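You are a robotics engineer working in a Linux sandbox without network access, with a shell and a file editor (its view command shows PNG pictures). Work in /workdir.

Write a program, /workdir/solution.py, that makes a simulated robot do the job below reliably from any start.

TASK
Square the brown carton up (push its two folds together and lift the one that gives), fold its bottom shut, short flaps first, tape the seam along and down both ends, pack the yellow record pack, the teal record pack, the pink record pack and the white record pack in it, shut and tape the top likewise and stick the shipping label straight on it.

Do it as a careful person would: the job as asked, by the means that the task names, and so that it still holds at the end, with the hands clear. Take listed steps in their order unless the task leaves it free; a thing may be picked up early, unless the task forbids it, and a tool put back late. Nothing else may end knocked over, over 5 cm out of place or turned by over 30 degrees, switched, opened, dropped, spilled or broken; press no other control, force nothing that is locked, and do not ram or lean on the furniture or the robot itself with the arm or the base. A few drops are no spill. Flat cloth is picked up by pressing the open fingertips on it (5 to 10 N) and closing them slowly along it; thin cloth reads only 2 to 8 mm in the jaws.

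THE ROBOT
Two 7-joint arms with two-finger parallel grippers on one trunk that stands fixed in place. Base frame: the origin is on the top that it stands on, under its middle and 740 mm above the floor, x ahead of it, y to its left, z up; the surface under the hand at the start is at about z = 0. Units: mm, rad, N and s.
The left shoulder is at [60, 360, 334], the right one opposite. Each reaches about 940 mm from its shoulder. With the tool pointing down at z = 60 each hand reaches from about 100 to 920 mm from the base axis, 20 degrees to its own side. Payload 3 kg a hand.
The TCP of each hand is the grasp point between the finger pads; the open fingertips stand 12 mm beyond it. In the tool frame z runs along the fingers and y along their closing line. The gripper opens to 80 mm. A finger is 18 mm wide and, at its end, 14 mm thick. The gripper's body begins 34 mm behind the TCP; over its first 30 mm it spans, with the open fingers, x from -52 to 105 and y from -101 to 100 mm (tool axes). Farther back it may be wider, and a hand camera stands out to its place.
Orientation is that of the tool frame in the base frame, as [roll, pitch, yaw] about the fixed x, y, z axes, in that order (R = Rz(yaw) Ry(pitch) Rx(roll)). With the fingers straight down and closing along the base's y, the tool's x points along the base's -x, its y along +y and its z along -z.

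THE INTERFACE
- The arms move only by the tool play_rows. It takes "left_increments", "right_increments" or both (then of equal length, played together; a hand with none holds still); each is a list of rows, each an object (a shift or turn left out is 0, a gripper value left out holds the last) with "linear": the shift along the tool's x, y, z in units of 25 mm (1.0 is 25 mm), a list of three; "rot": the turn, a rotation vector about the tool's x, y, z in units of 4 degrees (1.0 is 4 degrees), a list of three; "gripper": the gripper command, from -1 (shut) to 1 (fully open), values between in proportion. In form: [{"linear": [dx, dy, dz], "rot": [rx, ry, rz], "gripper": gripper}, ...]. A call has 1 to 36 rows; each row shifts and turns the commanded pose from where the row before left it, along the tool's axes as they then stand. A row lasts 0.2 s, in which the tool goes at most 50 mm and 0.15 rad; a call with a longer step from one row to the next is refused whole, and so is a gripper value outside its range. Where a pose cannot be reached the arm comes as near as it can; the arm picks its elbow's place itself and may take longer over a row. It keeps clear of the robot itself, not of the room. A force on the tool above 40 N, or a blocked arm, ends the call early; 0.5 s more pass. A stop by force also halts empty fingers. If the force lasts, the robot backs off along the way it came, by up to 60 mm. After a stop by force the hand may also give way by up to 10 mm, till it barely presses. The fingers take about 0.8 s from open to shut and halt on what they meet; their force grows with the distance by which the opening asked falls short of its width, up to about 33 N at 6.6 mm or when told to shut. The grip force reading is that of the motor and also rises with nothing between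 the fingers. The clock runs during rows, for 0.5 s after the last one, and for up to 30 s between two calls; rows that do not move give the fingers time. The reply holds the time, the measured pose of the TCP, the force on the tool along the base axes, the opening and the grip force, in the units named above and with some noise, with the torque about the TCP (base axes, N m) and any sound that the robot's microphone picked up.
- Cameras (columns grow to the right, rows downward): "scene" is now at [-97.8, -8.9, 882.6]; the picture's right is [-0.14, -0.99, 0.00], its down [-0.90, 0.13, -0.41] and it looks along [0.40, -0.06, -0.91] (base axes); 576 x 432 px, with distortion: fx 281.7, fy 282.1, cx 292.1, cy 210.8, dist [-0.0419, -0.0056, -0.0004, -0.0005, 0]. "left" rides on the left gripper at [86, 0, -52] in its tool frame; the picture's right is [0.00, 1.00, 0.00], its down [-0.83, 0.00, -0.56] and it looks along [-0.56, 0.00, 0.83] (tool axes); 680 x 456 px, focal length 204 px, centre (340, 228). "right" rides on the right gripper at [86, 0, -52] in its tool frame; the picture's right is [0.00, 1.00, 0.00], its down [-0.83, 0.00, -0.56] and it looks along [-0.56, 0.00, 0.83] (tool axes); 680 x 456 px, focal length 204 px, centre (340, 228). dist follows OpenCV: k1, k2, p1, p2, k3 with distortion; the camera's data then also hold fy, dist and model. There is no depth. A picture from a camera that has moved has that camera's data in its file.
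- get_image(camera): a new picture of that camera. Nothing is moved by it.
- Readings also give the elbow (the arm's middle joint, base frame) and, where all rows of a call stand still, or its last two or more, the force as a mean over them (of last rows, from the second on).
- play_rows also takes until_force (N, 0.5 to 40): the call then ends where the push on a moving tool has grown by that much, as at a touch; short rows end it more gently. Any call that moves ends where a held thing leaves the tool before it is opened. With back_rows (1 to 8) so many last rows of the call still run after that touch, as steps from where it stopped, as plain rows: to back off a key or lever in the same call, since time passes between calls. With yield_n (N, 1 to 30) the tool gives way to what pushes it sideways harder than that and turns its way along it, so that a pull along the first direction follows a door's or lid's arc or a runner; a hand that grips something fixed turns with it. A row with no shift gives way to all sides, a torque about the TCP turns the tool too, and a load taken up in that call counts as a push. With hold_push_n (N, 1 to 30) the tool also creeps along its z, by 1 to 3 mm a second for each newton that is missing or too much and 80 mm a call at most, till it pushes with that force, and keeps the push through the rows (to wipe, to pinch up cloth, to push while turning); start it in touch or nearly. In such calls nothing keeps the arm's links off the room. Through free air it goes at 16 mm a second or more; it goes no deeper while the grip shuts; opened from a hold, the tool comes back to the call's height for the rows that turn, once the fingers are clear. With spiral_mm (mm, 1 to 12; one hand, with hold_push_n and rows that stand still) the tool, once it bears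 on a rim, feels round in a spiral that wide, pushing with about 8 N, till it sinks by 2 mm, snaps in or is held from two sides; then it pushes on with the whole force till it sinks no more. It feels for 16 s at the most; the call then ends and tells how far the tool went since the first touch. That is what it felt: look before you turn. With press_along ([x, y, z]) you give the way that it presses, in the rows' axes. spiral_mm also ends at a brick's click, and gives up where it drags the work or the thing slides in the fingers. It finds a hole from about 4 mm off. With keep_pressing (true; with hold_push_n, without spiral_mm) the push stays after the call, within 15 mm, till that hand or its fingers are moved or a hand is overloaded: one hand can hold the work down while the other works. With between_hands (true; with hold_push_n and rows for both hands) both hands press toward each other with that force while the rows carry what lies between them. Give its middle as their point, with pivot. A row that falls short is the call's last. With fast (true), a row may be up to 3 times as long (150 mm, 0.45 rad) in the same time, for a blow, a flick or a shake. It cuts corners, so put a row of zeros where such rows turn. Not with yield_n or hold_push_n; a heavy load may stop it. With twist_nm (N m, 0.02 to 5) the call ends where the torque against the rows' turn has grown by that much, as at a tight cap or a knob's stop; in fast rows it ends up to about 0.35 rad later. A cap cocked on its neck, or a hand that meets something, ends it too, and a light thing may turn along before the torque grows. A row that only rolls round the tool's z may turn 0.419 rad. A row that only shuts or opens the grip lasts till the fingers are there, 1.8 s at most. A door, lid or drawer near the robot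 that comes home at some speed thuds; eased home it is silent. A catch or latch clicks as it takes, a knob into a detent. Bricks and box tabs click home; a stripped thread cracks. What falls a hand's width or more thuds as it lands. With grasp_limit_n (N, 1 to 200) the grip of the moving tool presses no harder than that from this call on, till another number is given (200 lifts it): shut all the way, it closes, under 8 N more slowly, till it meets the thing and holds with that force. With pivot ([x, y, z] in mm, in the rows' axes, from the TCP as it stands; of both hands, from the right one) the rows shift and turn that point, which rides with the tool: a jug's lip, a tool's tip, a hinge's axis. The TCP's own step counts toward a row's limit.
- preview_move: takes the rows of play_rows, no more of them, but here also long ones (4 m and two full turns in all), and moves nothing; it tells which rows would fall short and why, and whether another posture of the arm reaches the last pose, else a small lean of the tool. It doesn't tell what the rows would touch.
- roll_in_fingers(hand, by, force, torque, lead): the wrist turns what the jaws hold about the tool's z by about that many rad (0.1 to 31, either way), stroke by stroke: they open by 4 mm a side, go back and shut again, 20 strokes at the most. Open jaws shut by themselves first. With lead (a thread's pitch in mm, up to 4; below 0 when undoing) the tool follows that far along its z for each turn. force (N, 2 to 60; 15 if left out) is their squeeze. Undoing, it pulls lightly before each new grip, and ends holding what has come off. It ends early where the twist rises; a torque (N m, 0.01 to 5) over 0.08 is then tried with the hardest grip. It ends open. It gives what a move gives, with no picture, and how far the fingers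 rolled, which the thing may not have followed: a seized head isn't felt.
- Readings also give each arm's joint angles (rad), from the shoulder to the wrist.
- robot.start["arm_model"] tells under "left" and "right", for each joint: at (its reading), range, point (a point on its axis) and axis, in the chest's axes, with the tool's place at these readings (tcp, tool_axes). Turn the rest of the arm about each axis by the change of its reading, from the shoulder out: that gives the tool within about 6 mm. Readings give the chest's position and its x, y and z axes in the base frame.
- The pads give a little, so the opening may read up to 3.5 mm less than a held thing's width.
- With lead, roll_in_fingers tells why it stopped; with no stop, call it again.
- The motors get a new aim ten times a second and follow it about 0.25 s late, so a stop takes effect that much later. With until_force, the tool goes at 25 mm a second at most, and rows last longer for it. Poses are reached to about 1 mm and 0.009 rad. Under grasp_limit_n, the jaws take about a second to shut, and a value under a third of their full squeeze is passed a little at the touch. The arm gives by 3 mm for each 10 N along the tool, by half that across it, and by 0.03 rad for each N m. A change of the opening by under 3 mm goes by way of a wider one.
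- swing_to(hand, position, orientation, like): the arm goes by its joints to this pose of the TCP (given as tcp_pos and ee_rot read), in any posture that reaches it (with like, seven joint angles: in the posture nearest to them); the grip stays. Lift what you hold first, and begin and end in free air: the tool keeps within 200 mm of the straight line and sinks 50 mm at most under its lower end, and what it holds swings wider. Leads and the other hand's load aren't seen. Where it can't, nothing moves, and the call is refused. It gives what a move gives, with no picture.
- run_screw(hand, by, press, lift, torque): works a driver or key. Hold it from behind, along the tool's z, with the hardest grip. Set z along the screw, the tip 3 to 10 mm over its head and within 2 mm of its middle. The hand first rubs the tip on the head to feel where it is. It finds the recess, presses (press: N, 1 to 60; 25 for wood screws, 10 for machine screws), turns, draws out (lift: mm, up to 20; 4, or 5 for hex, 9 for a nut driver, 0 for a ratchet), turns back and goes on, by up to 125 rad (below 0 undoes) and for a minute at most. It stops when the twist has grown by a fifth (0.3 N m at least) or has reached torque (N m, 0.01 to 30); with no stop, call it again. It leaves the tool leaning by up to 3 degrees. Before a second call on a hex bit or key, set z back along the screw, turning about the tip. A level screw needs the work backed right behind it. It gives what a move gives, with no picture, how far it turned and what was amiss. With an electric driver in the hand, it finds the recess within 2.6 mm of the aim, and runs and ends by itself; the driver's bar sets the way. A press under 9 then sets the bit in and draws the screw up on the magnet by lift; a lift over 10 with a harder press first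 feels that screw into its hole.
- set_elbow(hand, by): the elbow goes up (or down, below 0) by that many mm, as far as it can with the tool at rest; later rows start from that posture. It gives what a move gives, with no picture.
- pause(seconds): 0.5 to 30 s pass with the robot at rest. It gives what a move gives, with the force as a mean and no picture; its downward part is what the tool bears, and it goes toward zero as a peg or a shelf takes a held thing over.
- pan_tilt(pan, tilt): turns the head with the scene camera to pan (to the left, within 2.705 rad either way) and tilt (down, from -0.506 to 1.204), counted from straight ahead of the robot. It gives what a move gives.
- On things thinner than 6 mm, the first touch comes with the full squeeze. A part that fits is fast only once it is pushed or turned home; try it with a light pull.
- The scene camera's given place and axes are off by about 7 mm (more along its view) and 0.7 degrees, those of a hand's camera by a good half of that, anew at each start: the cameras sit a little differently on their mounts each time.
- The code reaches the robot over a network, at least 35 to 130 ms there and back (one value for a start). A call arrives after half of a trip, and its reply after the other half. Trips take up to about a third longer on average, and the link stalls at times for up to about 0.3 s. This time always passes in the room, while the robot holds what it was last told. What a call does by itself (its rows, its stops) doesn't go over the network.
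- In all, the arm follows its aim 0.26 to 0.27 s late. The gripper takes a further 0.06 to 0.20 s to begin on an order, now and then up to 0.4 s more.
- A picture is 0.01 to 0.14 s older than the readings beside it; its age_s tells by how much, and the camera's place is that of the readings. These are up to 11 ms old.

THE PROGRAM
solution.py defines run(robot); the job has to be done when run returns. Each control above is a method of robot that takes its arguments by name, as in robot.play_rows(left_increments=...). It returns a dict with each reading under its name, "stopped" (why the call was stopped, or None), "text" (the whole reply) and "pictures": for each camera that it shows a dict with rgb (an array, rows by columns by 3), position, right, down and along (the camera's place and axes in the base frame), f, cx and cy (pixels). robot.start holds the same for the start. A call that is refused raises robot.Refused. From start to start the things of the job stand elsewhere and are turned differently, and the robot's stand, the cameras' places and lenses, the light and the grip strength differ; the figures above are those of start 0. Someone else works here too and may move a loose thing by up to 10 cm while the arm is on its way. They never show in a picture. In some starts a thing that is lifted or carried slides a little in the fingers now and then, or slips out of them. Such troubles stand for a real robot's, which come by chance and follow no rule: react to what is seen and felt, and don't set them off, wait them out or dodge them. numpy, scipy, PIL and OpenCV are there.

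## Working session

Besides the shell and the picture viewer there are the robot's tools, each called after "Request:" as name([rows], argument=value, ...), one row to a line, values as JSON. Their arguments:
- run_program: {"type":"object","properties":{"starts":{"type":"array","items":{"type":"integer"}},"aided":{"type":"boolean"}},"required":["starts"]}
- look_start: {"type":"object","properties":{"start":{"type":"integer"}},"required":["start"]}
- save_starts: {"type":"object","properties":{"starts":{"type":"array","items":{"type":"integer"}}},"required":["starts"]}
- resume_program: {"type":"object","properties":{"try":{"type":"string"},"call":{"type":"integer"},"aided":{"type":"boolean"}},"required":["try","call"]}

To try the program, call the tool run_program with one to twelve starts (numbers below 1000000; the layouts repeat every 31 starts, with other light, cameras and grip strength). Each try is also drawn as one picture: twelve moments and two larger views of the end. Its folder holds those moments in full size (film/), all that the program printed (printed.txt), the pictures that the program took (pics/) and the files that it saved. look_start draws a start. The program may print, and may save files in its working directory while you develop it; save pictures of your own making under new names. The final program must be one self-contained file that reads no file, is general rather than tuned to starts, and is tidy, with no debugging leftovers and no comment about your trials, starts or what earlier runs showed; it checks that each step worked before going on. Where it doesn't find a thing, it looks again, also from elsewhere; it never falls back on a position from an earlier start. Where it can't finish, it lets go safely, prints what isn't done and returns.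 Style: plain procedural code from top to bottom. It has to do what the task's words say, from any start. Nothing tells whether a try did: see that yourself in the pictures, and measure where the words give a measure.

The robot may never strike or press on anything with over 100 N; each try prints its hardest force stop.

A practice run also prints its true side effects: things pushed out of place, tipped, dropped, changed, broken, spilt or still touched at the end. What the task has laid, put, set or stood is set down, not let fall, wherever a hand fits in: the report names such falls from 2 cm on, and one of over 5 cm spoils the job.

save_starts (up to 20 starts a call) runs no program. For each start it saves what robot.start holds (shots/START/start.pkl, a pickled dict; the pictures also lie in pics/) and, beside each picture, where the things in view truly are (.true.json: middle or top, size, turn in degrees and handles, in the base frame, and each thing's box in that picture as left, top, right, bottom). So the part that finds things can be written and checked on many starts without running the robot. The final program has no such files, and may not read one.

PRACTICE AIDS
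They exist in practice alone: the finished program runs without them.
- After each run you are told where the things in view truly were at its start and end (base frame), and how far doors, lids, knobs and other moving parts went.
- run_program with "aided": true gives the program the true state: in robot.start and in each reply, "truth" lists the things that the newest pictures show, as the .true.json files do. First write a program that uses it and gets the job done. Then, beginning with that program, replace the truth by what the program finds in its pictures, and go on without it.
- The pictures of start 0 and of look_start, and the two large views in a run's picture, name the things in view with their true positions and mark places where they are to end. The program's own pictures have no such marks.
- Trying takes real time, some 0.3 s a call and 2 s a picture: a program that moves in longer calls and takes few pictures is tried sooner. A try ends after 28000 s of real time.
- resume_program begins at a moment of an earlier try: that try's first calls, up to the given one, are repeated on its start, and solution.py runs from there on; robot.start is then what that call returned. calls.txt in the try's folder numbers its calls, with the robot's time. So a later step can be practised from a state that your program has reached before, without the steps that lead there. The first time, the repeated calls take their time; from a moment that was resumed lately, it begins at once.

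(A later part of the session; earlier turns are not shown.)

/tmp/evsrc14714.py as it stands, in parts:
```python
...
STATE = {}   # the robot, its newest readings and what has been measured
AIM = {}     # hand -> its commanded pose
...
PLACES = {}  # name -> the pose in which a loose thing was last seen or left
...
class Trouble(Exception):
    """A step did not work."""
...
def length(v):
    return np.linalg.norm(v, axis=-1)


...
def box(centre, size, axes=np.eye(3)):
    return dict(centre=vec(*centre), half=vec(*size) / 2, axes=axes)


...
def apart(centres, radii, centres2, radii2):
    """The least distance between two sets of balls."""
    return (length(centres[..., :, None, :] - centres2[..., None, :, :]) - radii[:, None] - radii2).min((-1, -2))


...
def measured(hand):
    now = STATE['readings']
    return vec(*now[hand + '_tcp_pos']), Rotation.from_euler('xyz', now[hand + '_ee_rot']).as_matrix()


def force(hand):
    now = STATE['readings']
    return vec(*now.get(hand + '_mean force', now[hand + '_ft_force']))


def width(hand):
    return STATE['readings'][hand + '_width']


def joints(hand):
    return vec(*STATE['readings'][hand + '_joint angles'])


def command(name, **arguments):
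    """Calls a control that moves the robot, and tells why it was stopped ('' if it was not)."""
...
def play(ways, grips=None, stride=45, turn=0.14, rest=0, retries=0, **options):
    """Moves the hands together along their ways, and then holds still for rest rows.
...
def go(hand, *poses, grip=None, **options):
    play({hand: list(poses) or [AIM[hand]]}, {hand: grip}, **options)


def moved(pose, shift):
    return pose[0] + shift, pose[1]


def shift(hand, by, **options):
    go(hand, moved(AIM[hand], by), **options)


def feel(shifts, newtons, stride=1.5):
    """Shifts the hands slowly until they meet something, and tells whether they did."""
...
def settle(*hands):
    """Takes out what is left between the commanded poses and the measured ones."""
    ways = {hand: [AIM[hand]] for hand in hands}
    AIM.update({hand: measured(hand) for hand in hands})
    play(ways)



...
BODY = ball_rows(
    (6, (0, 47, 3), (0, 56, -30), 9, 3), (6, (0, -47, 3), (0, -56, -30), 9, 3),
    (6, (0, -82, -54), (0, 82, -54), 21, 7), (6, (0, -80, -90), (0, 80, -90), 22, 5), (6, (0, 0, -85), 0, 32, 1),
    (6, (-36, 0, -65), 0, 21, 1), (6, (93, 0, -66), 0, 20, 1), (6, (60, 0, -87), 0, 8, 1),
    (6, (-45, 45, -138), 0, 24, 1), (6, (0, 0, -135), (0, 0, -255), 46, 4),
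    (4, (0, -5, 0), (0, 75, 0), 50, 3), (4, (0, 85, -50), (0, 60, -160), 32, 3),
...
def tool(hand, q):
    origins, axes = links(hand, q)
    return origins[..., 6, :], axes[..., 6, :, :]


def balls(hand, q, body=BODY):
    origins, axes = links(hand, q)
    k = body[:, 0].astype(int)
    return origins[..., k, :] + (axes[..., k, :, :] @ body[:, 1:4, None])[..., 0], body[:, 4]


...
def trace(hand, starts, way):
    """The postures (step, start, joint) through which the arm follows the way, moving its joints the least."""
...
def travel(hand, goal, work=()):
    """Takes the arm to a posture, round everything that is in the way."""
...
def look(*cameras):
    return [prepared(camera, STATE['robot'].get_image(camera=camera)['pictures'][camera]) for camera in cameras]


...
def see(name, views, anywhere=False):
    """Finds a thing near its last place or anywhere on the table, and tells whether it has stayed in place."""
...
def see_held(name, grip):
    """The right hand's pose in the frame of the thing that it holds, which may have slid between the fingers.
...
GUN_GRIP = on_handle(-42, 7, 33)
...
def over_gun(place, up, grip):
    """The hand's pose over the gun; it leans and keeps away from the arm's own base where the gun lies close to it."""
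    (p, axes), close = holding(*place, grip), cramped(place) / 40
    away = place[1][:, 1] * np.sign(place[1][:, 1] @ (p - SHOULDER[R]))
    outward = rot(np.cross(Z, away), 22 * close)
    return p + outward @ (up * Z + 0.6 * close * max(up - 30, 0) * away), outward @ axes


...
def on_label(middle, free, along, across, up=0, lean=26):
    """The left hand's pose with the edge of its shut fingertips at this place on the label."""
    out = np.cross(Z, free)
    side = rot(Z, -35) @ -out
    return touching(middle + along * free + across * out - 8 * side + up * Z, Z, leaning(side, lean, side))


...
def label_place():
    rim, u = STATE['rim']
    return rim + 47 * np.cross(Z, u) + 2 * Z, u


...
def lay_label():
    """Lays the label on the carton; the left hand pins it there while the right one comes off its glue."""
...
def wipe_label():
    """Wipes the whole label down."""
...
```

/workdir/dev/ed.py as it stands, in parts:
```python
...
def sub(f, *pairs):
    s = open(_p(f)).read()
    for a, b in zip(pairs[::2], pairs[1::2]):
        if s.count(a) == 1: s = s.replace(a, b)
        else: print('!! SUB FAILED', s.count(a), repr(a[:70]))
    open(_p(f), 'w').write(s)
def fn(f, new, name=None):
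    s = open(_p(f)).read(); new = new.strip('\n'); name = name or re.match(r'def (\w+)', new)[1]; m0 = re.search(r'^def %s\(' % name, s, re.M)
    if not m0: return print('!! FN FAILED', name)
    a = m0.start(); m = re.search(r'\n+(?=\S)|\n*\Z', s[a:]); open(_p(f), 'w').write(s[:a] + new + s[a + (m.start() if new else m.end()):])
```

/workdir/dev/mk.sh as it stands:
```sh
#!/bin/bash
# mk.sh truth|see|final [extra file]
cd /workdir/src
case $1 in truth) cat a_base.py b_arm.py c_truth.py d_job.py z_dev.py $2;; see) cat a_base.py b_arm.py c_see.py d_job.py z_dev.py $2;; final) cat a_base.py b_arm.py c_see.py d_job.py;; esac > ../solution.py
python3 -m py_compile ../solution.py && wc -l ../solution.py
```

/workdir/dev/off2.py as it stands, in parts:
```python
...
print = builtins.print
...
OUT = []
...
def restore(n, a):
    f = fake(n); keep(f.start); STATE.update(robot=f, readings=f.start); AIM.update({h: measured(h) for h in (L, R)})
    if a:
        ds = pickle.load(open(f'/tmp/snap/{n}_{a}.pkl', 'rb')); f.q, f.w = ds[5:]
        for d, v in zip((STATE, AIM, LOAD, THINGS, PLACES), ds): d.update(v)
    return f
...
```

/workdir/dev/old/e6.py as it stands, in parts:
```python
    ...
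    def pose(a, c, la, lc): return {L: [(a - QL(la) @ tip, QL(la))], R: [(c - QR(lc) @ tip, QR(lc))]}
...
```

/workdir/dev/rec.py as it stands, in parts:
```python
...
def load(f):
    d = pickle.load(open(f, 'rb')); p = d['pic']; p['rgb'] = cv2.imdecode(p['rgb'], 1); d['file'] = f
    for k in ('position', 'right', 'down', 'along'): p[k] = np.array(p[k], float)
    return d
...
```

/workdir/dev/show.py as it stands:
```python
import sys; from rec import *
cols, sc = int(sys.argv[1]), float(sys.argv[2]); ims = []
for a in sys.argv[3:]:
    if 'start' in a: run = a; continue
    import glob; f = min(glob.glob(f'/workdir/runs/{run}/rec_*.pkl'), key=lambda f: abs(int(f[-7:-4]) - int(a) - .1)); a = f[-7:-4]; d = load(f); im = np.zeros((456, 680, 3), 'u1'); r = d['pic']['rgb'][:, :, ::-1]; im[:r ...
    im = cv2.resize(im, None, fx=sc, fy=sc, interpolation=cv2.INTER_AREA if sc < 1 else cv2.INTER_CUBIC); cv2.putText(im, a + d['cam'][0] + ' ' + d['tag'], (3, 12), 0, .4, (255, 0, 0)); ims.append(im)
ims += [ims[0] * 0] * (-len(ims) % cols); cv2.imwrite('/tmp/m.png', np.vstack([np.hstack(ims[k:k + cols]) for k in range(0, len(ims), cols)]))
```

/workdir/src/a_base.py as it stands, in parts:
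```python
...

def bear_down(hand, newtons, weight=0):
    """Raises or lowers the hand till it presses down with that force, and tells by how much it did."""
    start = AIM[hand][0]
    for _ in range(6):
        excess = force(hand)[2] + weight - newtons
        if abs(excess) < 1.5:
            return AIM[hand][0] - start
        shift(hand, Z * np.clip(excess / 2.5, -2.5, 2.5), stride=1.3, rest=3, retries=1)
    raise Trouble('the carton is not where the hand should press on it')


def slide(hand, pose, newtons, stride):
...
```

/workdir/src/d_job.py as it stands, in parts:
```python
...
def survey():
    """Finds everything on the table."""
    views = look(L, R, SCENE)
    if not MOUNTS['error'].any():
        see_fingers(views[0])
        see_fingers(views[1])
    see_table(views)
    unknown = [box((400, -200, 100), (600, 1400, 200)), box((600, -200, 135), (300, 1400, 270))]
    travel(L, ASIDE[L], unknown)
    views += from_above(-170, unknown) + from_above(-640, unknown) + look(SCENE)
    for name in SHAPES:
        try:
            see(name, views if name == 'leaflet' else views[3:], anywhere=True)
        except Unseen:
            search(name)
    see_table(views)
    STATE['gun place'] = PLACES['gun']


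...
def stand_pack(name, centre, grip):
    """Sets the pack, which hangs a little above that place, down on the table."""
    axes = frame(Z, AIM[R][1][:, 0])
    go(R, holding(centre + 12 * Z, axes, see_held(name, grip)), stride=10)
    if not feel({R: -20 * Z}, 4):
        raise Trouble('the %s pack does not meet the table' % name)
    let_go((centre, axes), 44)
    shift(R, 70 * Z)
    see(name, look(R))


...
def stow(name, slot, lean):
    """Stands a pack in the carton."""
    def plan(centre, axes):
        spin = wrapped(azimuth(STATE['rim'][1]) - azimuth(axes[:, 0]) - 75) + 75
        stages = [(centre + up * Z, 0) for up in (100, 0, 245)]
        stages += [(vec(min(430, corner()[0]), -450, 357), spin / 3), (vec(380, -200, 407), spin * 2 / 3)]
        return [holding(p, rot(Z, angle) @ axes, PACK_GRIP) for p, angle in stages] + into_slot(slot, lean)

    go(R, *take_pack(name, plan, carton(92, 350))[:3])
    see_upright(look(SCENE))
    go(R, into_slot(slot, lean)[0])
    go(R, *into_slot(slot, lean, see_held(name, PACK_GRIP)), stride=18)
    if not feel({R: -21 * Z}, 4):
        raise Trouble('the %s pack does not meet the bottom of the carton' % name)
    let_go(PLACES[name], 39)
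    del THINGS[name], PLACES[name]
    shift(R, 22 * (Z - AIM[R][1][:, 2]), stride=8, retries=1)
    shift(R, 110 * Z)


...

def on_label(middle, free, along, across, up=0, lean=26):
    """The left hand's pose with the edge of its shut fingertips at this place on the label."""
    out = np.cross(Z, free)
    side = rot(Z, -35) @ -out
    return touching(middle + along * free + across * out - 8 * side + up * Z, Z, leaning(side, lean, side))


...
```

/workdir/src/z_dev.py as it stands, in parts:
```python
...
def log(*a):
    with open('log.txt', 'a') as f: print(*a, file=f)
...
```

```bash
cd /workdir/dev; cat ed.py; sed -n 1,200p off2.py | cut -c1-220; cat ../src/c_truth.py | cut -c1-200; cat flip.py | cut -c1-200
```

```text
import re
def _p(f): return f if f.startswith('/') else '/workdir/src/' + f + '.py'
def sub(f, *pairs):
    s = open(_p(f)).read()
    for a, b in zip(pairs[::2], pairs[1::2]):
        if s.count(a) == 1: s = s.replace(a, b)
        else: print('!! SUB FAILED', s.count(a), repr(a[:70]))
    open(_p(f), 'w').write(s)
def fn(f, new, name=None):
    s = open(_p(f)).read(); new = new.strip('\n'); name = name or re.match(r'def (\w+)', new)[1]; m0 = re.search(r'^def %s\(' % name, s, re.M)
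    if not m0: return print('!! FN FAILED', name)
    a = m0.start(); m = re.search(r'\n+(?=\S)|\n*\Z', s[a:]); open(_p(f), 'w').write(s[:a] + new + s[a + (m.start() if new else m.end()):])
import json, sys, builtins
sys.path.insert(0, '/workdir/dev')
for _f in ('a_base', 'b_arm', 'c_truth', 'd_job', 'z_dev'): exec(compile(open('/workdir/src/%s.py' % _f).read(), '/workdir/src/%s.py' % _f, 'exec'))
print = builtins.print
GUNS = {0:(154,-582,10),1:(142,-627,-3),2:(222,-617,6),3:(198,-688,13),4:(216,-628,12),5:(165,-617,-7),6:(148,-583,-19),7:(108,-598,-2),8:(167,-594,7),9:(142,-557,-1),10:(163,-579,14),11:(175,-669,0),21:(150,-660,0),25:(
OUT = []
def log(*a):
    if 'COST' in str(a[0]) and float(a[0].split()[1]) > .8: OUT.append('%s:c%s' % (a[1], a[0].split()[1]))
    elif 'Traceback' in str(a[0]) or 'Error' in str(a[0]): print(*a)
class Fake:
    class Refused(Exception): pass
    def __init__(s, n):
        r = pickle.load(open(f'/workdir/shots/{n%31}/start.pkl', 'rb')); s.q = {h: np.array(r[h + '_joint angles']) for h in (L, R)}; s.w = {L: 80., R: 80.}; s.t = 0; s.worst = {}
        s.start = s.reply()
        s.start['truth'] = [t for c in ['scene','left','right'] for t in json.load(open(f'/workdir/shots/{n%31}/pics/000_{c}.true.json'))['things']]
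        g = GUNS.get(n, GUNS[25]); s.start['truth'].append(dict(name='red tape gun', centre=[*g[:2], 29], yaw=g[2]))
    def reply(s, stopped=None):
        r = dict(time_s=s.t, stopped=stopped, heard='rip, snap'); w = where()
        for h in (L, R):
            p, Q = tool(h, s.q[h]); wd = s.w[h] or (30 if 'take_pack' in w else 22 if 'take_gun' in w else 0)
            fz = 5 if 'label' in w else 9.5 if h == L else (0 if 'tape' in w and p[2] < STATE['rim'][0][2] + 150 else 5)
            r.update({h + '_tcp_pos': p, h + '_ee_rot': Rotation.from_matrix(Q).as_euler('xyz'), h + '_ft_force': [0, -8 * SIGN[h], fz], h + '_width': wd, h + '_joint angles': s.q[h]})
        return r
    def check(s):
        body = BODY.copy(); B = {}; v = {}
        for h in (L, R):
            body[:6, 2] = BODY[:6, 2] - np.sign(BODY[:6, 2]) * (40 - s.w[h] / 2); B[h] = c, r = balls(h, s.q[h], body)
            v['lim' + h[0]] = np.minimum(s.q[h] - LOWEST, HIGHEST - s.q[h]).min() * 200; v['own' + h[0]] = apart(c[:30], r[:30], c[-10:], r[-10:])
            for n, b in [*zip(('post', 'foot', 'bracket', 'table'), FIXED), *THINGS.items()]: v[h[0] + '-' + n] = gap(c[6:-4], r[6:-4], b).min()
        v['arms'] = apart(*B[L], *B[R])
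        if R in LOAD:
            ld = LOAD[R]; p, Q = tool(R, s.q[R]); c = p + ld[:, :3] @ Q.T
            for n, b in [('post', FIXED[0]), *THINGS.items()]: v['load-' + n] = gap(c, ld[:, 3], b).min() + 12
            if 'lay_label' not in where(): v['load-L'] = apart(c, ld[:, 3], *B[L]) + 8
        w = where().split('/')[0]
        for k in v:
            if v[k] < s.worst.get((w, k), (7,))[0]: s.worst[w, k] = v[k], dict(s.q), room()
    def play_rows(s, **kw):
        hs = [h for h in (L, R) if h + '_increments' in kw]; P = {h: tool(h, s.q[h]) for h in hs}; n = len(kw[hs[0] + '_increments'])
        for k in range(n if 'until_force' not in kw else int(n * (.5 if len(hs) == 2 else .65))):
            for h in hs:
                row = kw[h + '_increments'][k]; p, Q = P[h]
                new = p + Q @ vec(*row['linear']) * 25, Q @ Rotation.from_rotvec(np.radians(vec(*row['rot']) * 4)).as_matrix()
                s.q[h] = trace(h, s.q[h], [P[h], new])[-1, 0]; P[h] = new
                if 'gripper' in row: s.w[h] = 40 * row['gripper'] + 40
            s.t += .2
            if k % 3 == 0: s.check()
        s.t += .6; s.check(); return s.reply("row's line" if 'until_force' in kw else None)
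    def swing_to(s, hand, position, orientation, like):
        for q in np.linspace(s.q[hand], like, 7)[1:]: s.q[hand] = q; s.check()
        s.t += 2.5; return s.reply()
    def set_elbow(s, hand, by):
        qs = postures(hand, tool(hand, s.q[hand]))
        for _ in range(60):
            near = qs[np.abs(qs - s.q[hand]).max(1) < .3]
            if len(near): s.q[hand] = near[np.argmax(links(hand, near)[0][:, 3, 2])]
        s.t += 3; s.check(); return s.reply()
    def get_image(s, camera): return {'pictures': {camera: None}}
def fake(n):
    for d in (STATE, AIM, LOAD, THINGS, PLACES, DEV['truth'], OUT): d.clear()
    DEV['fake'] = 1; DEV['table'] = json.load(open('/workdir/dev/tables.json'))[str(n)]; return Fake(n)
def views(items, out='/tmp/m.png', vs=((0, 90), (20, 25), (180, 15)), sc=.42):
    from model import draw
    cv2.imwrite(out, np.vstack([np.hstack([draw([np.column_stack(balls(h, q)) for h, q in qs.items()], [dict(c=b['centre'], h=b['half'], Q=b['axes'], name='', col=(120,160,200) if b['half'][1] < 700 else (200,220,230)) f

import os
os.makedirs('/tmp/snap', exist_ok=True)
_src = open('/workdir/src/b_arm.py').read(); _s = _src[_src.index('def strain'):_src.index('def ranked')].replace('def strain', 'def parts')
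exec(_s[:_s.index('    return (np.exp')] + '    return dict(palm=palm, slack=slack*100, arm=arm, own=own, stretch=stretch*100, inward=inward)\n')
def restore(n, a):
    f = fake(n); keep(f.start); STATE.update(robot=f, readings=f.start); AIM.update({h: measured(h) for h in (L, R)})
    if a:
        ds = pickle.load(open(f'/tmp/snap/{n}_{a}.pkl', 'rb')); f.q, f.w = ds[5:]
        for d, v in zip((STATE, AIM, LOAD, THINGS, PLACES), ds): d.update(v)
    return f
def part(n, a=0, b=99):
    f = restore(n, a)
    for k, (what, step, args) in list(enumerate(job()))[a:b + 1]:
        try: step(*args)
        except Trouble as e: OUT.append('STOP %d %s' % (k, e)); break
        pickle.dump([{k: v for k, v in STATE.items() if k != 'robot'}, AIM, LOAD, THINGS, PLACES, f.q, f.w], open(f'/tmp/snap/{n}_{k+1}.pkl', 'wb'))
    return f
HUSH = {'l-table': 4, 'r-gun': 3}
if __name__ == '__main__' and sys.argv[0].endswith('off2.py'):
    a, b = map(int, sys.argv[1].split('-'))
    for n in map(int, sys.argv[2:]):
        t = time.time()
        try: f = part(n, a, b)
        except FileNotFoundError: continue
        w = ['%s:%s=%d' % (*k, v[0]) for k, v in f.worst.items() if v[0] < HUSH.get(k[1], 99)]
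        if w or OUT: print(n, 't%d cpu%d' % (f.t, time.time() - t), *OUT, '|', *w, flush=True)
_t = open('/workdir/src/c_see.py').read(); exec(_t)
def look(*cameras): return [None for c in cameras]
def see_fingers(v): pass
def see_table(v): STATE['table'] = vec(*DEV['table'], 0); THINGS['wall'] = box(STATE['table'] + vec(50, 650, 300), (100, 3000, 1500))
def see(name, views, anywhere=False):
    if name in PLACES: note(name, PLACES[name]); return True
    t = DEV['truth'][dict(leaflet='leaflet', gun='red tape gun', carton='brown carton inside', feeder='shipping label').get(name, name + ' record pack')]; Q = rot(Z, t['yaw']); c = vec(*t.get('centre'
    note(name, dict(leaflet=(c - 21.4 * Q[:, 1], Q), carton=(c + Q @ vec(90, 96.5, 0), Q), feeder=(c, rot(Z, -90) @ Q)).get(name, (c, Q))); return True
def see_lying(v): return True
def see_upright(v, o=()): return True
def see_held(n, grip, margin=0): return grip
def see_label(v, m, f, held): return m, 0
def share_of(*a): return 1
import sys; A=sys.argv[1:]; sys.argv=["x"]
exec(open('/workdir/dev/off2.py').read())
for n,x,y,yaw in ((25,158,-620,10),(25,200,-680,100),(25,180,-650,200),(25,300,-230,60),(25,330,330,-20),(3,200,-680,-60),(13,226,-593,0)):
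    f=restore(n,7); STATE['gun place']=PLACES['gun']; note('gun',(vec(x,y,29),rot(Z,yaw)@rot(X,180)))
    try: put_gun_handy()
    except Trouble as e: OUT.append(str(e)+traceback.format_exc().split('File')[-3].split('\n')[0][-22:])
    print(n,x,y,yaw,OUT,['%s=%d'%(k[1],v[0]) for k,v in f.worst.items()])
```

```bash
cd /workdir/dev; cat > /tmp/w.py <<'E'
import sys; sys.argv=["x"]
exec(open('/workdir/dev/off2.py').read())
import glob
for f in sorted(glob.glob('/workdir/runs/075*/swings.txt')):
    S=[eval(l) for l in open(f)]; S=[s for s in S if 'wipe_label/hop' in s[0]]
    q=np.array(S[-1][-1]); d=pickle.load(open(sorted(glob.glob(f[:-10]+'rec_*.pkl'))[-2],'rb')); STATE.update(d['state']) if 'state' in d else print(d.keys())
    way=[tool(L,q)]+[on_label(*label_place(),a,c) for c in (-27,27) for a in (46,-46)]
    T=trace(L,q,way)[:,0]; c,r=balls(L,T); own=apart(c[:,:30],r[:30],c[:,39:],r[39:]); k=own.argmin()
    D=length(c[k,:30,None]-c[k,None,39:])-r[:30,None]-r[39:]
    print(f[14:26],STATE['rim'][0].round(),q.round(1),T[k].round(2),own.min().round(),np.unravel_index(D.argmin(),D.shape),'q4',T[:,3].max().round(2))
E
python3 /tmp/w.py
```

```text
075_start125 [318.  66. 208.] [ 0.1 -0.8  0.8  2.8  0.9  0.7 -0.5] [ 0.1 -0.6  1.   3.   1.1  0.3 -0.5] 37.0 (np.int64(29), np.int64(3)) q4 2.96
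075_start131 [276.  58. 208.] [-1.3  1.1  2.2  2.8 -1.2  1.1  1.1] [-1.4  1.   2.1  3.  -1.5  0.9  1.2] 63.0 (np.int64(27), np.int64(3)) q4 2.98
075_start133 [319.  63. 208.] [ 0.1 -0.8  0.8  2.8  0.9  0.7 -0.5] [ 0.1 -0.6  1.   3.   1.1  0.3 -0.5] 39.0 (np.int64(29), np.int64(3)) q4 2.95
075_start136 [317.  63. 208.] [ 0.1 -0.9  0.8  2.8  0.9  0.7 -0.4] [ 0.1 -0.6  1.   3.   1.1  0.3 -0.5] 38.0 (np.int64(29), np.int64(3)) q4 2.95
075_start137 [308.  54. 208.] [-1.5  0.9  2.3  2.8 -1.1  0.8  0.9] [-1.6  0.7  2.1  2.9 -1.4  0.6  1.1] 89.0 (np.int64(27), np.int64(3)) q4 2.91
075_start138 [310.  58. 208.] [-1.5  0.9  2.3  2.8 -1.1  0.9  1. ] [-1.6  0.8  2.1  2.9 -1.4  0.6  1.1] 86.0 (np.int64(27), np.int64(3)) q4 2.92
075_start140 [303.  53. 208.] [-1.5  0.9  2.3  2.8 -1.1  0.8  0.9] [-1.6  0.7  2.2  2.9 -1.3  0.5  1.1] 87.0 (np.int64(27), np.int64(3)) q4 2.92
075_start142 [319.  68. 208.] [ 0.  -0.9  0.8  2.8  0.9  0.7 -0.5] [ 0.  -0.7  1.   3.   1.2  0.4 -0.5] 33.0 (np.int64(29), np.int64(3)) q4 2.95
075_start143 [313.  57. 208.] [ 0.  -0.9  0.9  2.8  0.9  0.7 -0.5] [ 0.1 -0.7  1.   2.9  1.2  0.4 -0.6] 36.0 (np.int64(29), np.int64(3)) q4 2.93
075_start144 [318.  65. 208.] [ 0.  -0.9  0.8  2.8  0.9  0.7 -0.5] [ 0.1 -0.7  1.   3.   1.1  0.3 -0.6] 36.0 (np.int64(29), np.int64(3)) q4 2.95Traceback (most recent call last):
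  File "/tmp/w.py", line 6, in <module>
    q=np.array(S[-1][-1]); d=pickle.load(open(sorted(glob.glob(f[:-10]+'rec_*.pkl'))[-2],'rb')); STATE.update(d['state']) if 'state' in d else print(d.keys())
               ~^^^^
IndexError: list index out of range
```

```bash
cd /workdir/dev; cat > /tmp/w.py <<'E'
import sys; sys.argv=["x"]
exec(open('/workdir/dev/off2.py').read())
for lean in (26,22,19):
  on_label.__defaults__=(0,lean)
  for n in (7,25,18):
    f=restore(n,22); M=dict(q4=0,arms=99,own=999); ck=f.check
    def check():
        ck(); M['q4']=max(M['q4'],f.q[L][3]); B={}
        for h in (L,R):
            body=BODY.copy(); body[:6,2]-=np.sign(BODY[:6,2])*(40-f.w[h]/2); B[h]=balls(h,f.q[h],body)
        M['arms']=min(M['arms'],apart(*B[L],*B[R])); c,r=B[L]; M['own']=min(M['own'],apart(c[:30],r[:30],c[39:],r[39:]))
    f.check=check; lay_label(); wipe_label(); print(lean,n,{k:round(float(v),2) for k,v in M.items()},OUT)
E
OMP_NUM_THREADS=1 python3 /tmp/w.py
```

```text
26 7 {'q4': 2.96, 'arms': 99.0, 'own': 69.31} []
26 25 {'q4': 2.9, 'arms': 99.0, 'own': 92.25} []
26 18 {'q4': 2.9, 'arms': 99.0, 'own': 92.25} []
22 7 {'q4': 2.93, 'arms': 99.0, 'own': 78.36} []
22 25 {'q4': 2.9, 'arms': 99.0, 'own': 51.63} []
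22 18 {'q4': 2.9, 'arms': 99.0, 'own': 51.63} []
19 7 {'q4': 2.92, 'arms': 99.0, 'own': 86.49} []
19 25 {'q4': 2.89, 'arms': 99.0, 'own': 69.3} []
19 18 {'q4': 2.89, 'arms': 99.0, 'own': 69.3} []
```

```bash
cd /workdir/dev; sed -i "s/^def share_of(\*a): return 1/def share_of(*a): return 0 if 'lay_label' in where() else 1/" ../src/c_truth.py; OMP_NUM_THREADS=1 python3 /tmp/w.py; grep -h "share.*white" ../runs/075*/log.txt | awk '{print $3}' | tr '\n' ' '; grep -c REFUSED ../runs/075*/log.txt | tr '\n' ' '
```

```text
26 7 {'q4': 2.96, 'arms': 14.92, 'own': 67.71} []
26 25 {'q4': 2.93, 'arms': 14.92, 'own': 39.37} []
26 18 {'q4': 2.93, 'arms': 14.92, 'own': 39.37} []
22 7 {'q4': 2.93, 'arms': 14.92, 'own': 77.92} []
22 25 {'q4': 2.9, 'arms': 14.92, 'own': 50.83} []
22 18 {'q4': 2.9, 'arms': 14.92, 'own': 50.83} []
19 7 {'q4': 2.92, 'arms': 14.92, 'own': 86.36} []
19 25 {'q4': 2.89, 'arms': 14.92, 'own': 61.14} []
19 18 {'q4': 2.89, 'arms': 14.92, 'own': 61.14} []
0.54 0.71 0.00 0.54 0.70 0.00 0.53 0.68 0.00 0.50 0.70 0.00 0.52 0.61 0.00 0.54 0.70 0.00 0.51 0.63 0.00 0.54 0.73 0.00 0.53 0.73 0.00 0.52 0.65 0.00 0.53 0.69 0.00 0.52 0.71 0.00 ../runs/075_start125/log.txt:0 ../runs/075_start131/log.txt:0 ../runs/075_start133/log.txt:2 ../runs/075_start136/log.txt:1 ../runs/075_start137/log.txt:1 ../runs/075_start138/log.txt:2 ../runs/075_start140/log.txt:0 ../runs/075_start142/log.txt:0 ../runs/075_start143/log.txt:2 ../runs/075_start144/log.txt:2 ../runs/075_start145/log.txt:0 ../runs/075_start146/log.txt:2 
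```

```bash
cd /workdir/dev; cat > /tmp/e.py <<'E'
from ed import *
sub('d_job',"up=0, lean=26):","up=0, lean=21):",
"    if not feel({R: -21 * Z}, 4):","    if not feel({R: -32 * Z}, 4):",
"    if not feel({R: -20 * Z}, 4):","    if not feel({R: -30 * Z}, 4):",
"""    unknown = [box((400, -200, 100), (600, 1400, 200)), box((600, -200, 135), (300, 1400, 270))]
    travel(L""","""    limit = STATE['table'][0] - 190  # the hands draw back from the wall before they swing
    play({hand: [moved(pose, min(limit - pose[0][0], 0) * X)] for hand, pose in AIM.items()}, stride=25)
    unknown = [box((400, -200, 100), (600, 1400, 200)), box((600, -200, 135), (300, 1400, 270))]
    travel(L""")
fn('a_base','''
def bear_down(hand, newtons, weight=0):
    """Raises or lowers the hand till it presses down with about that force, and tells by how much it did."""
    start = AIM[hand][0]
    for leeway in np.linspace(1.5, 3.5, 9):
        excess = force(hand)[2] + weight - newtons
        if abs(excess) < leeway:
            return AIM[hand][0] - start
        shift(hand, Z * np.clip(excess / 3, -2.5, 2.5), stride=1.3, rest=3, retries=1)
    raise Trouble('the carton is not where the hand should press on it')
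''')
E
cp /tmp/e.py ./_e.py; python3 _e.py; rm _e.py; cd ..; grep -h "bear_down" runs/075*/log.txt | awk '{print $3,$5}' | tr '\n' ' ' | sed 's/attempt.//g; s/.bear_down//g; s/F(-\?[0-9]*,-\?[0-9]*,//g; s/)//g' | cut -c1-1500; echo; grep -n "#2[45][0-9] \|#31[0-9] \|see#2[5-9].* gun\|see#3[2-6].* gun" runs/075_start133/log.txt | cut -c1-170
```

```text
tape 9 tape 2 tape 11 tape 1 tape 10 tape 1 tape 8 tape 10 tape 1 shut.away 9 shut.away 7 shut.away 11 shut.away 9 tape 9 tape 1 tape 8 tape 12 tape 9 tape 3 tape 1 shut.away 7 shut.away 10 tape 10 tape 1 tape 11 tape 2 shut.away 9 tape 11 shut.away 10 tape 12 tape 10 tape 2 tape 2 tape 1 tape 10 tape 1 tape 7 tape 10 shut.away 11 shut.away 7 shut.away 9 tape 8 tape 10 tape 3 tape -1 tape -1 shut.away 10 tape 12 tape 8 tape 10 tape 1 tape 10 tape -2 tape -4 tape 2 tape 2 tape 0 shut.away 9 tape 12 tape 10 tape 1 shut.away 8 tape 10 tape 1 tape 12 tape 12 tape 9 tape 1 tape 10 tape 1 shut.away 10 tape 10 tape 1 shut.away 8 tape 10 tape 1 tape 11 tape 1 shut.away 7 shut.away 11 shut.away 11 shut.away 6 shut.away 11 shut.away 9 shut.away 9 tape 9 tape 3 tape 1 tape 8 tape 10 tape 1 

230:    see#240 carton [310.  55.] -95 sh35 [ 5.  1. -4.  0. 90. 90. 90.]
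232:#241 459 attempt/tape/take_gun/hop   {'hardest press of base, trunk or arm so far': '43 N'}
233:#242 460 attempt/tape/take_gun/hop   {'hardest press of base, trunk or arm so far': '43 N'}
234:#243 463 attempt/tape/take_gun/hop   {'hardest press of base, trunk or arm so far': '43 N'}
235:#244 464 attempt/tape/take_gun r(97,-610,106) F(0,0,0) w50   {'hardest press of base, trunk or arm so far': '43 N'}
236:    see#245 gun [ 140. -594.] -1 sh60 [2. 0. 0.]
237:#246 465 attempt/tape/take_gun r(98,-611,71) F(1,-1,2) w50   {'hardest press of base, trunk or arm so far': '43 N'}
238:#247 466 attempt/tape/take_gun/settle r(98,-611,71) F(0,0,0) w50   {'hardest press of base, trunk or arm so far': '43 N'}
239:#248 467 attempt/tape/take_gun r(98,-611,36) F(0,0,0) w50   {'hardest press of base, trunk or arm so far': '43 N'}
240:#249 469 attempt/tape/take_gun/grasp r(97,-611,36) F(0,0,0) w22   {'hardest press of base, trunk or arm so far': '43 N'}
241:#250 470 attempt/tape/take_gun r(99,-611,136) F(0,0,-1) w0   {'hardest press of base, trunk or arm so far': '43 N'}
242:#251 473 attempt/tape  STOP stopped (right hand): the held thing left the tool; the commanded pose is now the measured one {'hardest press of base, trunk or arm so fa
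244:#252 475 attempt/retreat r(94,-611,152) F(-1,-1,1) w0   {'right hand out of reach, approached as far as the arm can': 'row 3 (row 3: joint 5, 6 at its end (1 i', 'har
245:#253 477 attempt/retreat l(290,54,389) F(-1,0,0) w79 bB=52 fB=52  {'hardest press of base, trunk or arm so far': '43 N'}
246:#254 479 attempt/retreat   {'hardest press of base, trunk or arm so far': '43 N'}
247:#255 482 attempt/retreat   {'hardest press of base, trunk or arm so far': '43 N'}
248:#256 484 attempt/retreat   {'hardest press of base, trunk or arm so far': '43 N'}
249:#257 487 attempt/retreat   {'hardest press of base, trunk or arm so far': '43 N'}
250:#258 489 attempt/retreat   {'hardest press of base, trunk or arm so far': '43 N'}
251:#259 491 attempt/retreat   {'hardest press of base, trunk or arm so far': '43 N'}
257:    see#266 gun [ 126. -608.] -4 sh48 [-174. -428.   -4.]
258:    see#266 gun [ 156. -564.] -64 sh30 [-144. -384.  -64.]
263:    see#271 gun [ 127. -608.] -4 sh56 [ 1. -0.  0.]
270:    see#278 gun [  98. -610.] -1 sh41 [-0.  0.  0.]
271:    see#278 gun [  98. -610.] -1 sh40 [-0.  0.  0.]
276:    see#283 gun [ 140. -593.] -1 sh56 [-0.  1. -0.]
297:#310 599 attempt/tape/take_gun/hop   {'hardest press of base, trunk or arm so far': '43 N'}
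298:#311 602 attempt/tape/take_gun/hop   {'hardest press of base, trunk or arm so far': '43 N'}
299:#312 603 attempt/tape/take_gun r(98,-609,106) F(0,0,0) w50   {'hardest press of base, trunk or arm so far': '43 N'}
300:    see#313 gun [ 140. -594.] -1 sh64 [-0. -0.  0.]
301:#314 605 attempt/tape/take_gun r(100,-610,71) F(1,-1,0) w50   {'hardest press of base, trunk or arm so far': '43 N'}
302:#315 605 attempt/tape/take_gun/settle r(98,-610,71) F(0,0,0) w50   {'hardest press of base, trunk or arm so far': '43 N'}
303:#316 607 attempt/tape/take_gun r(98,-610,36) F(0,0,0) w50   {'hardest press of base, trunk or arm so far': '43 N'}
304:#317 608 attempt/tape/take_gun/grasp r(98,-610,36) F(0,0,0) w22   {'hardest press of base, trunk or arm so far': '43 N'}
305:#318 609 attempt/tape/take_gun r(98,-610,136) F(0,0,-1) w0   {'hardest press of base, trunk or arm so far': '43 N'}
306:#319 612 attempt/tape  STOP stopped (right hand): the held thing left the tool; the commanded pose is now the measured one {'hardest press of base, trunk or arm so fa
321:    see#334 gun [ 131. -600.] -1 sh49 [-169. -420.   -1.]
322:    see#334 gun [ 159. -554.] -61 sh29 [-141. -374.  -61.]
344:    see#363 gun [ 131. -600.] -1 sh61 [ 0. -0.  0.]
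```

```bash
cd /workdir/dev; cat mkres.py | cut -c1-220; sed -n '247,253p' ../runs/075_start133/calls.txt | cut -c1-250; python3 show.py 2 0.9 075_start133 245 260 | tail -1
```

```text
"""mkres.py RUN N file: builds solution.py that restores the state of the last look before call N and runs experiment() from file"""
import sys,glob,pickle,base64,zlib,os
run,n,f=sys.argv[1],int(sys.argv[2]),sys.argv[3]
r=pickle.load(open([x for x in sorted(glob.glob(f'/workdir/runs/{run}/rec_*.pkl')) if int(x[-7:-4])<=n][-1],'rb'))
blob=base64.b64encode(zlib.compress(pickle.dumps({k:r[k] for k in ('state','things','places','mounts','load','aim')})))
open('/tmp/extra.py','w').write(f'''
import base64,zlib
def run(robot):
    r=pickle.loads(zlib.decompress(base64.b64decode({blob!r})))
    for d, k in ((STATE, 'state'), (THINGS, 'things'), (PLACES, 'places'), (MOUNTS, 'mounts'), (LOAD, 'load'), (AIM, 'aim')): d.update(r[k])
    STATE.update(robot=robot, readings=robot.start); DEV['n']={n}
    if 'left_tcp_pos' not in robot.start: command('pause', seconds=0.5)
    try: experiment(robot)
    except Exception: log(traceback.format_exc()[-900:])
    look(SCENE)
'''+open(f).read())
os.system('/workdir/dev/mk.sh see /tmp/extra.py')
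247 466.6 s play_rows
248 467.8 s play_rows
249 469.0 s play_rows
250 470.6 s play_rows
251 473.8 s swing_to
252 475.0 s play_rows
253 477.3 s play_rows
```

View /tmp/m.png

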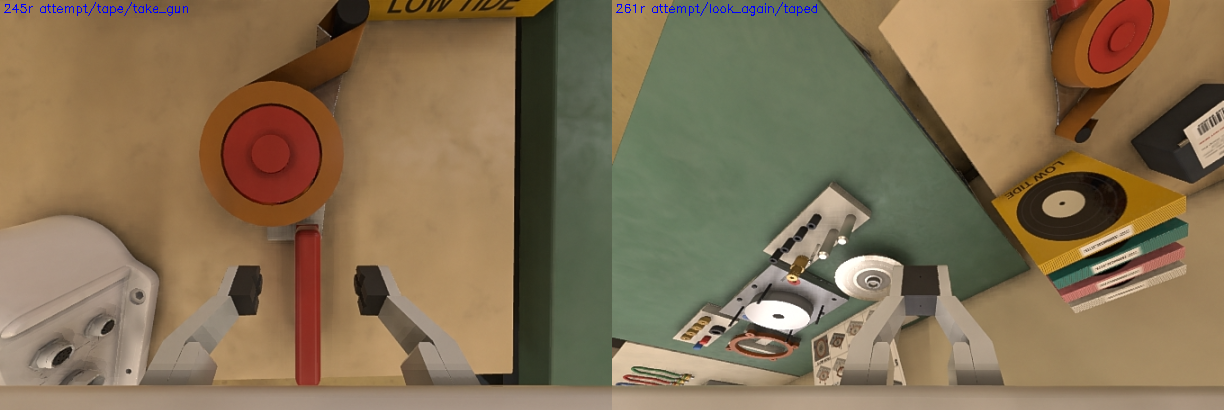

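```bash
cd /workdir/dev; cat > /tmp/x.py <<'E'
def experiment(robot):
    AIM.update({h: measured(h) for h in (L,R)})
    log('grip', robot.start['right_grasp_force'], joints(R).round(2))
    for k in range(7):
        w=[over_gun(PLACES['gun'], up, GUN_GRIP) for up in (0,30,100)]
        try:
            if k==0:
                for up in range(10,101,15): go(R, over_gun(PLACES['gun'], up, GUN_GRIP), stride=5, rest=2); log(STATE['readings']['right_wrist_torque'], STATE['readings']['right_grasp_force'])
            else: go(R,*w[1:],stride=25)
        except Trouble as e: log('T',e)
        command('pause',seconds=1); log('LIFT',k,width(R),joints(R).round(2), STATE['readings']['right_grasp_force'])
        if width(R)>10:
            see_held('gun',GUN_GRIP); go(R,w[1],moved(w[0],Z),stride=10)
        go(R,grip=50,rest=2); go(R,over_gun(PLACES['gun'],70,GUN_GRIP)); see('gun',look(R))
        go(R,over_gun(PLACES['gun'],35,GUN_GRIP)); settle(R); go(R,over_gun(PLACES['gun'],0,GUN_GRIP),stride=12,retries=1); go(R,grip=0)
E
python3 mkres.py 075_start133 249 /tmp/x.py
```

```text
2102 ../solution.py
```

Request:
resume_program(try="075_start133", call=249, aided=true)

```text
start 133: the program ran to its end; ended at 516 s after 38 calls; force stops 0; side effects: ds carton back bottom is still touched; ds carton front bottom is still touched; picture: runs/076_start133/film.png
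truly, at the start (base frame, mm): yellow record pack middle [113.0, 161.0, 92.0], turned -91.0 degrees; brown carton inside top [136.0, -76.0, 94.0], turned -90.0 degrees; teal record pack middle [204.0, 188.0, 92.0], turned -109.0 degrees; pink record pack middle [300.0, 185.0, 92.0], turned -96.0 degrees; white record pack middle [426.0, 148.0, 92.0], turned -63.0 degrees; shipping label middle [392.0, -501.0, 75.0], turned -75.0 degrees; leaflet middle [540.0, -175.0, 133.0], turned -88.0 degrees; brown carton back top flap middle [383.0, -255.0, 12.0], turned to 0.0 degrees (shut 90.0, open 0.0); brown carton left top flap middle [378.0, -60.0, 9.0], turned to 0.0 degrees (shut 90.0, open 0.0); brown carton front top flap middle [382.0, -75.0, 2.0], turned to 0.0 degrees (shut 90.0, open 0.0)
truly, at the end (base frame, mm): brown carton middle [220.0, 63.0, 194.0], turned -95.0 degrees; yellow record pack middle [338.0, -754.0, 92.0], turned -90.0 degrees; teal record pack middle [399.0, -750.0, 92.0], turned -90.0 degrees; pink record pack middle [459.0, -752.0, 92.0], turned -90.0 degrees; white record pack middle [518.0, -750.0, 92.0], turned -90.0 degrees; shipping label middle [392.0, -501.0, 75.0], turned -75.0 degrees; brown carton front bottom flap middle [266.0, 59.0, 299.0], turned to 87.2 degrees (shut 90.0, open 0.0); brown carton left bottom flap middle [317.0, 115.0, 294.0], turned to 89.6 degrees (shut 90.0, open 0.0); brown carton back bottom flap middle [358.0, 49.0, 298.0], turned to 88.4 degrees (shut 90.0, open 0.0); brown carton right bottom flap middle [306.0, -7.0, 294.0], turned to 89.7 degrees (shut 90.0, open 0.0); red tape gun middle [128.0, -603.0, 29.0], turned 14.0 degrees; brown carton right wall middle [302.0, -52.0, 194.0], turned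 to 89.6 degrees (shut 90.0, open 0.0); brown carton front top flap middle [222.0, 63.0, 45.0], turned to 1.6 degrees (shut 90.0, open 0.0); brown carton left top flap middle [322.0, 160.0, 49.0], turned to 0.0 degrees (shut 90.0, open 0.0); brown carton back top flap middle [401.0, 45.0, 45.0], turned to 2.3 degrees (shut 90.0, open 0.0); brown carton right top flap middle [302.0, -52.0, 49.0], turned to -0.0 degrees (shut 90.0, open 0.0)
truly, parts that move: brown carton back top flap turns from 90 (shut) to 0 (open) degrees: 0 at the start, 0 to 2.9 on the way, 2.3 at the end; brown carton left top flap turns from 90 (shut) to 0 (open) degrees: 0 at the start, 0 to 0 on the way, 0 at the end; brown carton front top flap turns from 90 (shut) to 0 (open) degrees: 0 at the start, 0 to 2.5 on the way, 1.6 at the end; brown carton back wall turns from 90 (shut) to 0 (open) degrees: 178 at the start, 46.3 to 178 on the way, 90.4 at the end; brown carton left wall turns from 90 (shut) to 0 (open) degrees: 2 at the start, 2 to 133.7 on the way, 89.6 at the end; brown carton back bottom flap turns from 90 (shut) to 0 (open) degrees: 0 at the start, 0 to 90.2 on the way, 88.4 at the end; brown carton left bottom flap turns from 90 (shut) to 0 (open) degrees: 0 at the start, 0 to 94 on the way, 89.6 at the end; brown carton front bottom flap turns from 90 (shut) to 0 (open) degrees: 0 at the start, 0 to 90 on the way, 87.2 at the end
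```

```bash
cd /workdir; cut -c1-110 runs/076*/log.txt | sed "s/{'hardest.*//" | grep -v settle | head -70
```

```text
grip 34.9 [ 0.2 -0.9 -2.1  2.6  2.5 -0.3 -1.2]
#250 470 experiment r(96,-610,46) F(0,0,-4) w22 bB=90 bw=90 fB=90 lB=90 lw=90  
[-0.05, 0.28, 0.0] 35.2
#251 472 experiment r(97,-610,60) F(0,0,-4) w22 RED(139,-593,52 y-1)  
[-0.07, 0.26, 0.0] 35.5
#252 474 experiment r(98,-609,75) F(0,0,0) w0 RED(134,-595,29 y0) STOP stopped in row 5 (right hand): the held
T stopped in row 5 (right hand): the held thing left the tool; the commanded pose is now the measured one
#253 475 experiment   
LIFT 0 0.3 [ 0.1 -0.8 -1.9  2.6  2.6 -0.4 -1.3] 18.0
#254 477 experiment r(98,-609,75) F(0,0,0) w50   
#255 478 experiment r(96,-610,107) F(0,0,1) w50   
    see#256 gun [ 135. -595.] 0 sh60 [-3. -0.  2.]
#257 479 experiment r(93,-612,72) F(0,0,0) w50   
#259 481 experiment r(94,-612,36) F(0,1,4) w50   
#260 483 experiment r(94,-612,35) F(0,0,4) w22 fB=87  
#261 484 experiment r(94,-611,135) F(0,0,-4) w22 RED(134,-594,129 y1)  
#262 486 experiment   
LIFT 1 21.8 [-0.1 -0.8 -1.7  2.6  2.6 -0.6 -1.3] 35.1
    see#263 gun [  93. -612.] 1 sh52 [ 1. -3. -0.]
    see#263 gun [  92. -612.] 1 sh51 [-0. -2. -1.]
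#264 489 experiment r(94,-611,36) F(0,0,-4) w22 RED(134,-593,31 y1)  
#265 491 experiment r(94,-611,36) F(0,0,-1) w50   
#266 492 experiment r(93,-612,103) F(0,0,0) w50   
    see#267 gun [ 136. -594.] 1 sh62 [0. 1. 0.]
#268 494 experiment r(94,-611,68) F(0,0,0) w50   
#270 496 experiment r(94,-611,38) F(0,0,0) w50   
#271 497 experiment r(93,-611,38) F(0,0,0) w22   
#272 498 experiment r(92,-610,140) F(-1,-1,0) w0 RED(130,-603,29 y14)  
#273 500 experiment   
LIFT 2 0.0 [-0.1 -0.8 -1.7  2.6  2.7 -0.6 -1.4] 24.4
#274 502 experiment r(92,-611,139) F(0,0,0) w50   
#275 503 experiment r(93,-612,109) F(1,1,0) w50   
    see#276 gun [ 131. -602.] 14 sh61 [-4. -9. 13.]
#277 504 experiment r(95,-630,73) F(0,0,0) w50   
#279 506 experiment r(94,-629,36) F(0,0,3) w50   
#280 507 experiment r(95,-628,36) F(0,-1,2) w22   
#281 509 experiment r(96,-628,94) F(0,0,-4) w22 RED(132,-602,86 y14)  {'right hand out of reach, approached as
T a pose is out of reach
#282 510 experiment   
LIFT 3 21.8 [ 0.3 -0.8 -2.1  2.5  2.9 -0.6 -1.8] 34.8
    see#283 gun [  96. -629.] 14 sh55 [-0. -1. -0.]
    see#283 gun [  96. -629.] 14 sh57 [-0. -1. -0.]
#284 513 experiment r(92,-630,37) F(1,0,-5) w22 RED(127,-603,29 y14)  
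#285 514 experiment r(92,-630,37) F(0,0,0) w50   
#286 515 experiment r(93,-629,88) F(0,0,0) w50   {'right hand out of reach, approached as far as the arm can':
Traceback (most recent call last):
  File "solution.py", line 2085, in run
    try: experiment(robot)
         ~~~~~~~~~~^^^^^^^
  File "solution.py", line 2101, in experiment
    go(R,grip=50,rest=2); go(R,over_gun(PLACES['gun'],70,GUN_GRIP)); see('gun',look(R))
                          ~~^^^^^^^^^^^^^^^^^^^^^^^^^^^^^^^^^^^^^^^
  File "solution.py", line 230, in go
    play({hand: list(poses) or [AIM[hand]]}, {hand: grip}, **options)
    ~~~~^^^^^^^^^^^^^^^^^^^^^^^^^^^^^^^^^^^^^^^^^^^^^^^^^^^^^^^^^^^^^
  File "solution.py", line 226, in play
    raise Trouble('a pose is out of reach')
<run_path>.Trouble: a pose is out of reach

#287 look rB=90 rw=90
```

```bash
cd /workdir/dev; cat gp.py | cut -c1-250; OMP_NUM_THREADS=1 python3 gp.py 25 9 3 16 2>&1 | tail -20
```

```text
"""gp.py starts: plots the gun's carrying paths (top and side) -> /tmp/m.png"""
import sys; A=sys.argv[1:]; sys.argv=["x"]
exec(open('/workdir/dev/off2.py').read())
_c=Fake.check; P=[]
def check(s):
    _c(s)
    if 'held' in STATE and STATE['held'][0]=='gun':
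        p,Q=tool(R,s.q[R]); P.append(p+Q@((vec(29,-5,0)-GUN_GRIP[0])@GUN_GRIP[1]))
Fake.check=check
ims=[]
for n in A:
    im=np.full((520,480,3),255,np.uint8); T=lambda p:(int(140-.3*p[1]),int(220-.3*p[0])); S=lambda p:(int(140-.3*p[1]),int(510-.3*p[2])); out=[]
    for k,col in ((7,(255,0,0)),(8,(255,160,0)),(19,(0,0,255)),(20,(0,160,255)),(24,(0,150,0))):
        P.clear(); f=part(int(n),k,k); out.append('%d:%.1fm %s'%(k,length(np.diff(P,axis=0)).sum()/1000,' '.join(OUT)))
        for a,b in zip(P,P[1:]): cv2.line(im,T(a),T(b),col,1); cv2.line(im,S(a),S(b),col,1)
        if k==7:
            c=STATE['table']; cv2.rectangle(im,T(c),T(c+vec(-700,1300,0)),(0,0,0)); cv2.circle(im,T(SHOULDER[R]),18,(0,0,0))
            for b in [b for m,b in THINGS.items() if m!='wall']+carton(0):
                C=b['centre']+(np.array([(i,j,l) for i in(-1,1) for j in(-1,1) for l in(-1,1)])*b['half'])@b['axes'].T
                for F in (T,S): cv2.polylines(im,[cv2.convexHull(np.array([F(c) for c in C]))],True,(150,150,150))
    print(n,*out); cv2.putText(im,n,(5,15),0,.5,(0,0,0)); ims.append(im)
while len(ims)%3: ims.append(ims[0]*0)
cv2.imwrite('/tmp/m.png',np.vstack([np.hstack(ims[k:k+3]) for k in range(0,len(ims),3)]))
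25 7:2.4m  8:1.1m  19:2.2m  20:0.8m  24:0.6m 
9 7:3.3m  8:1.1m  19:2.2m  20:0.8m  24:0.6m 
3 7:1.9m  8:0.7m  19:1.9m  20:0.8m  24:0.4m 
16 7:2.2m  8:1.2m  19:2.1m  20:0.8m  24:0.4m 
```

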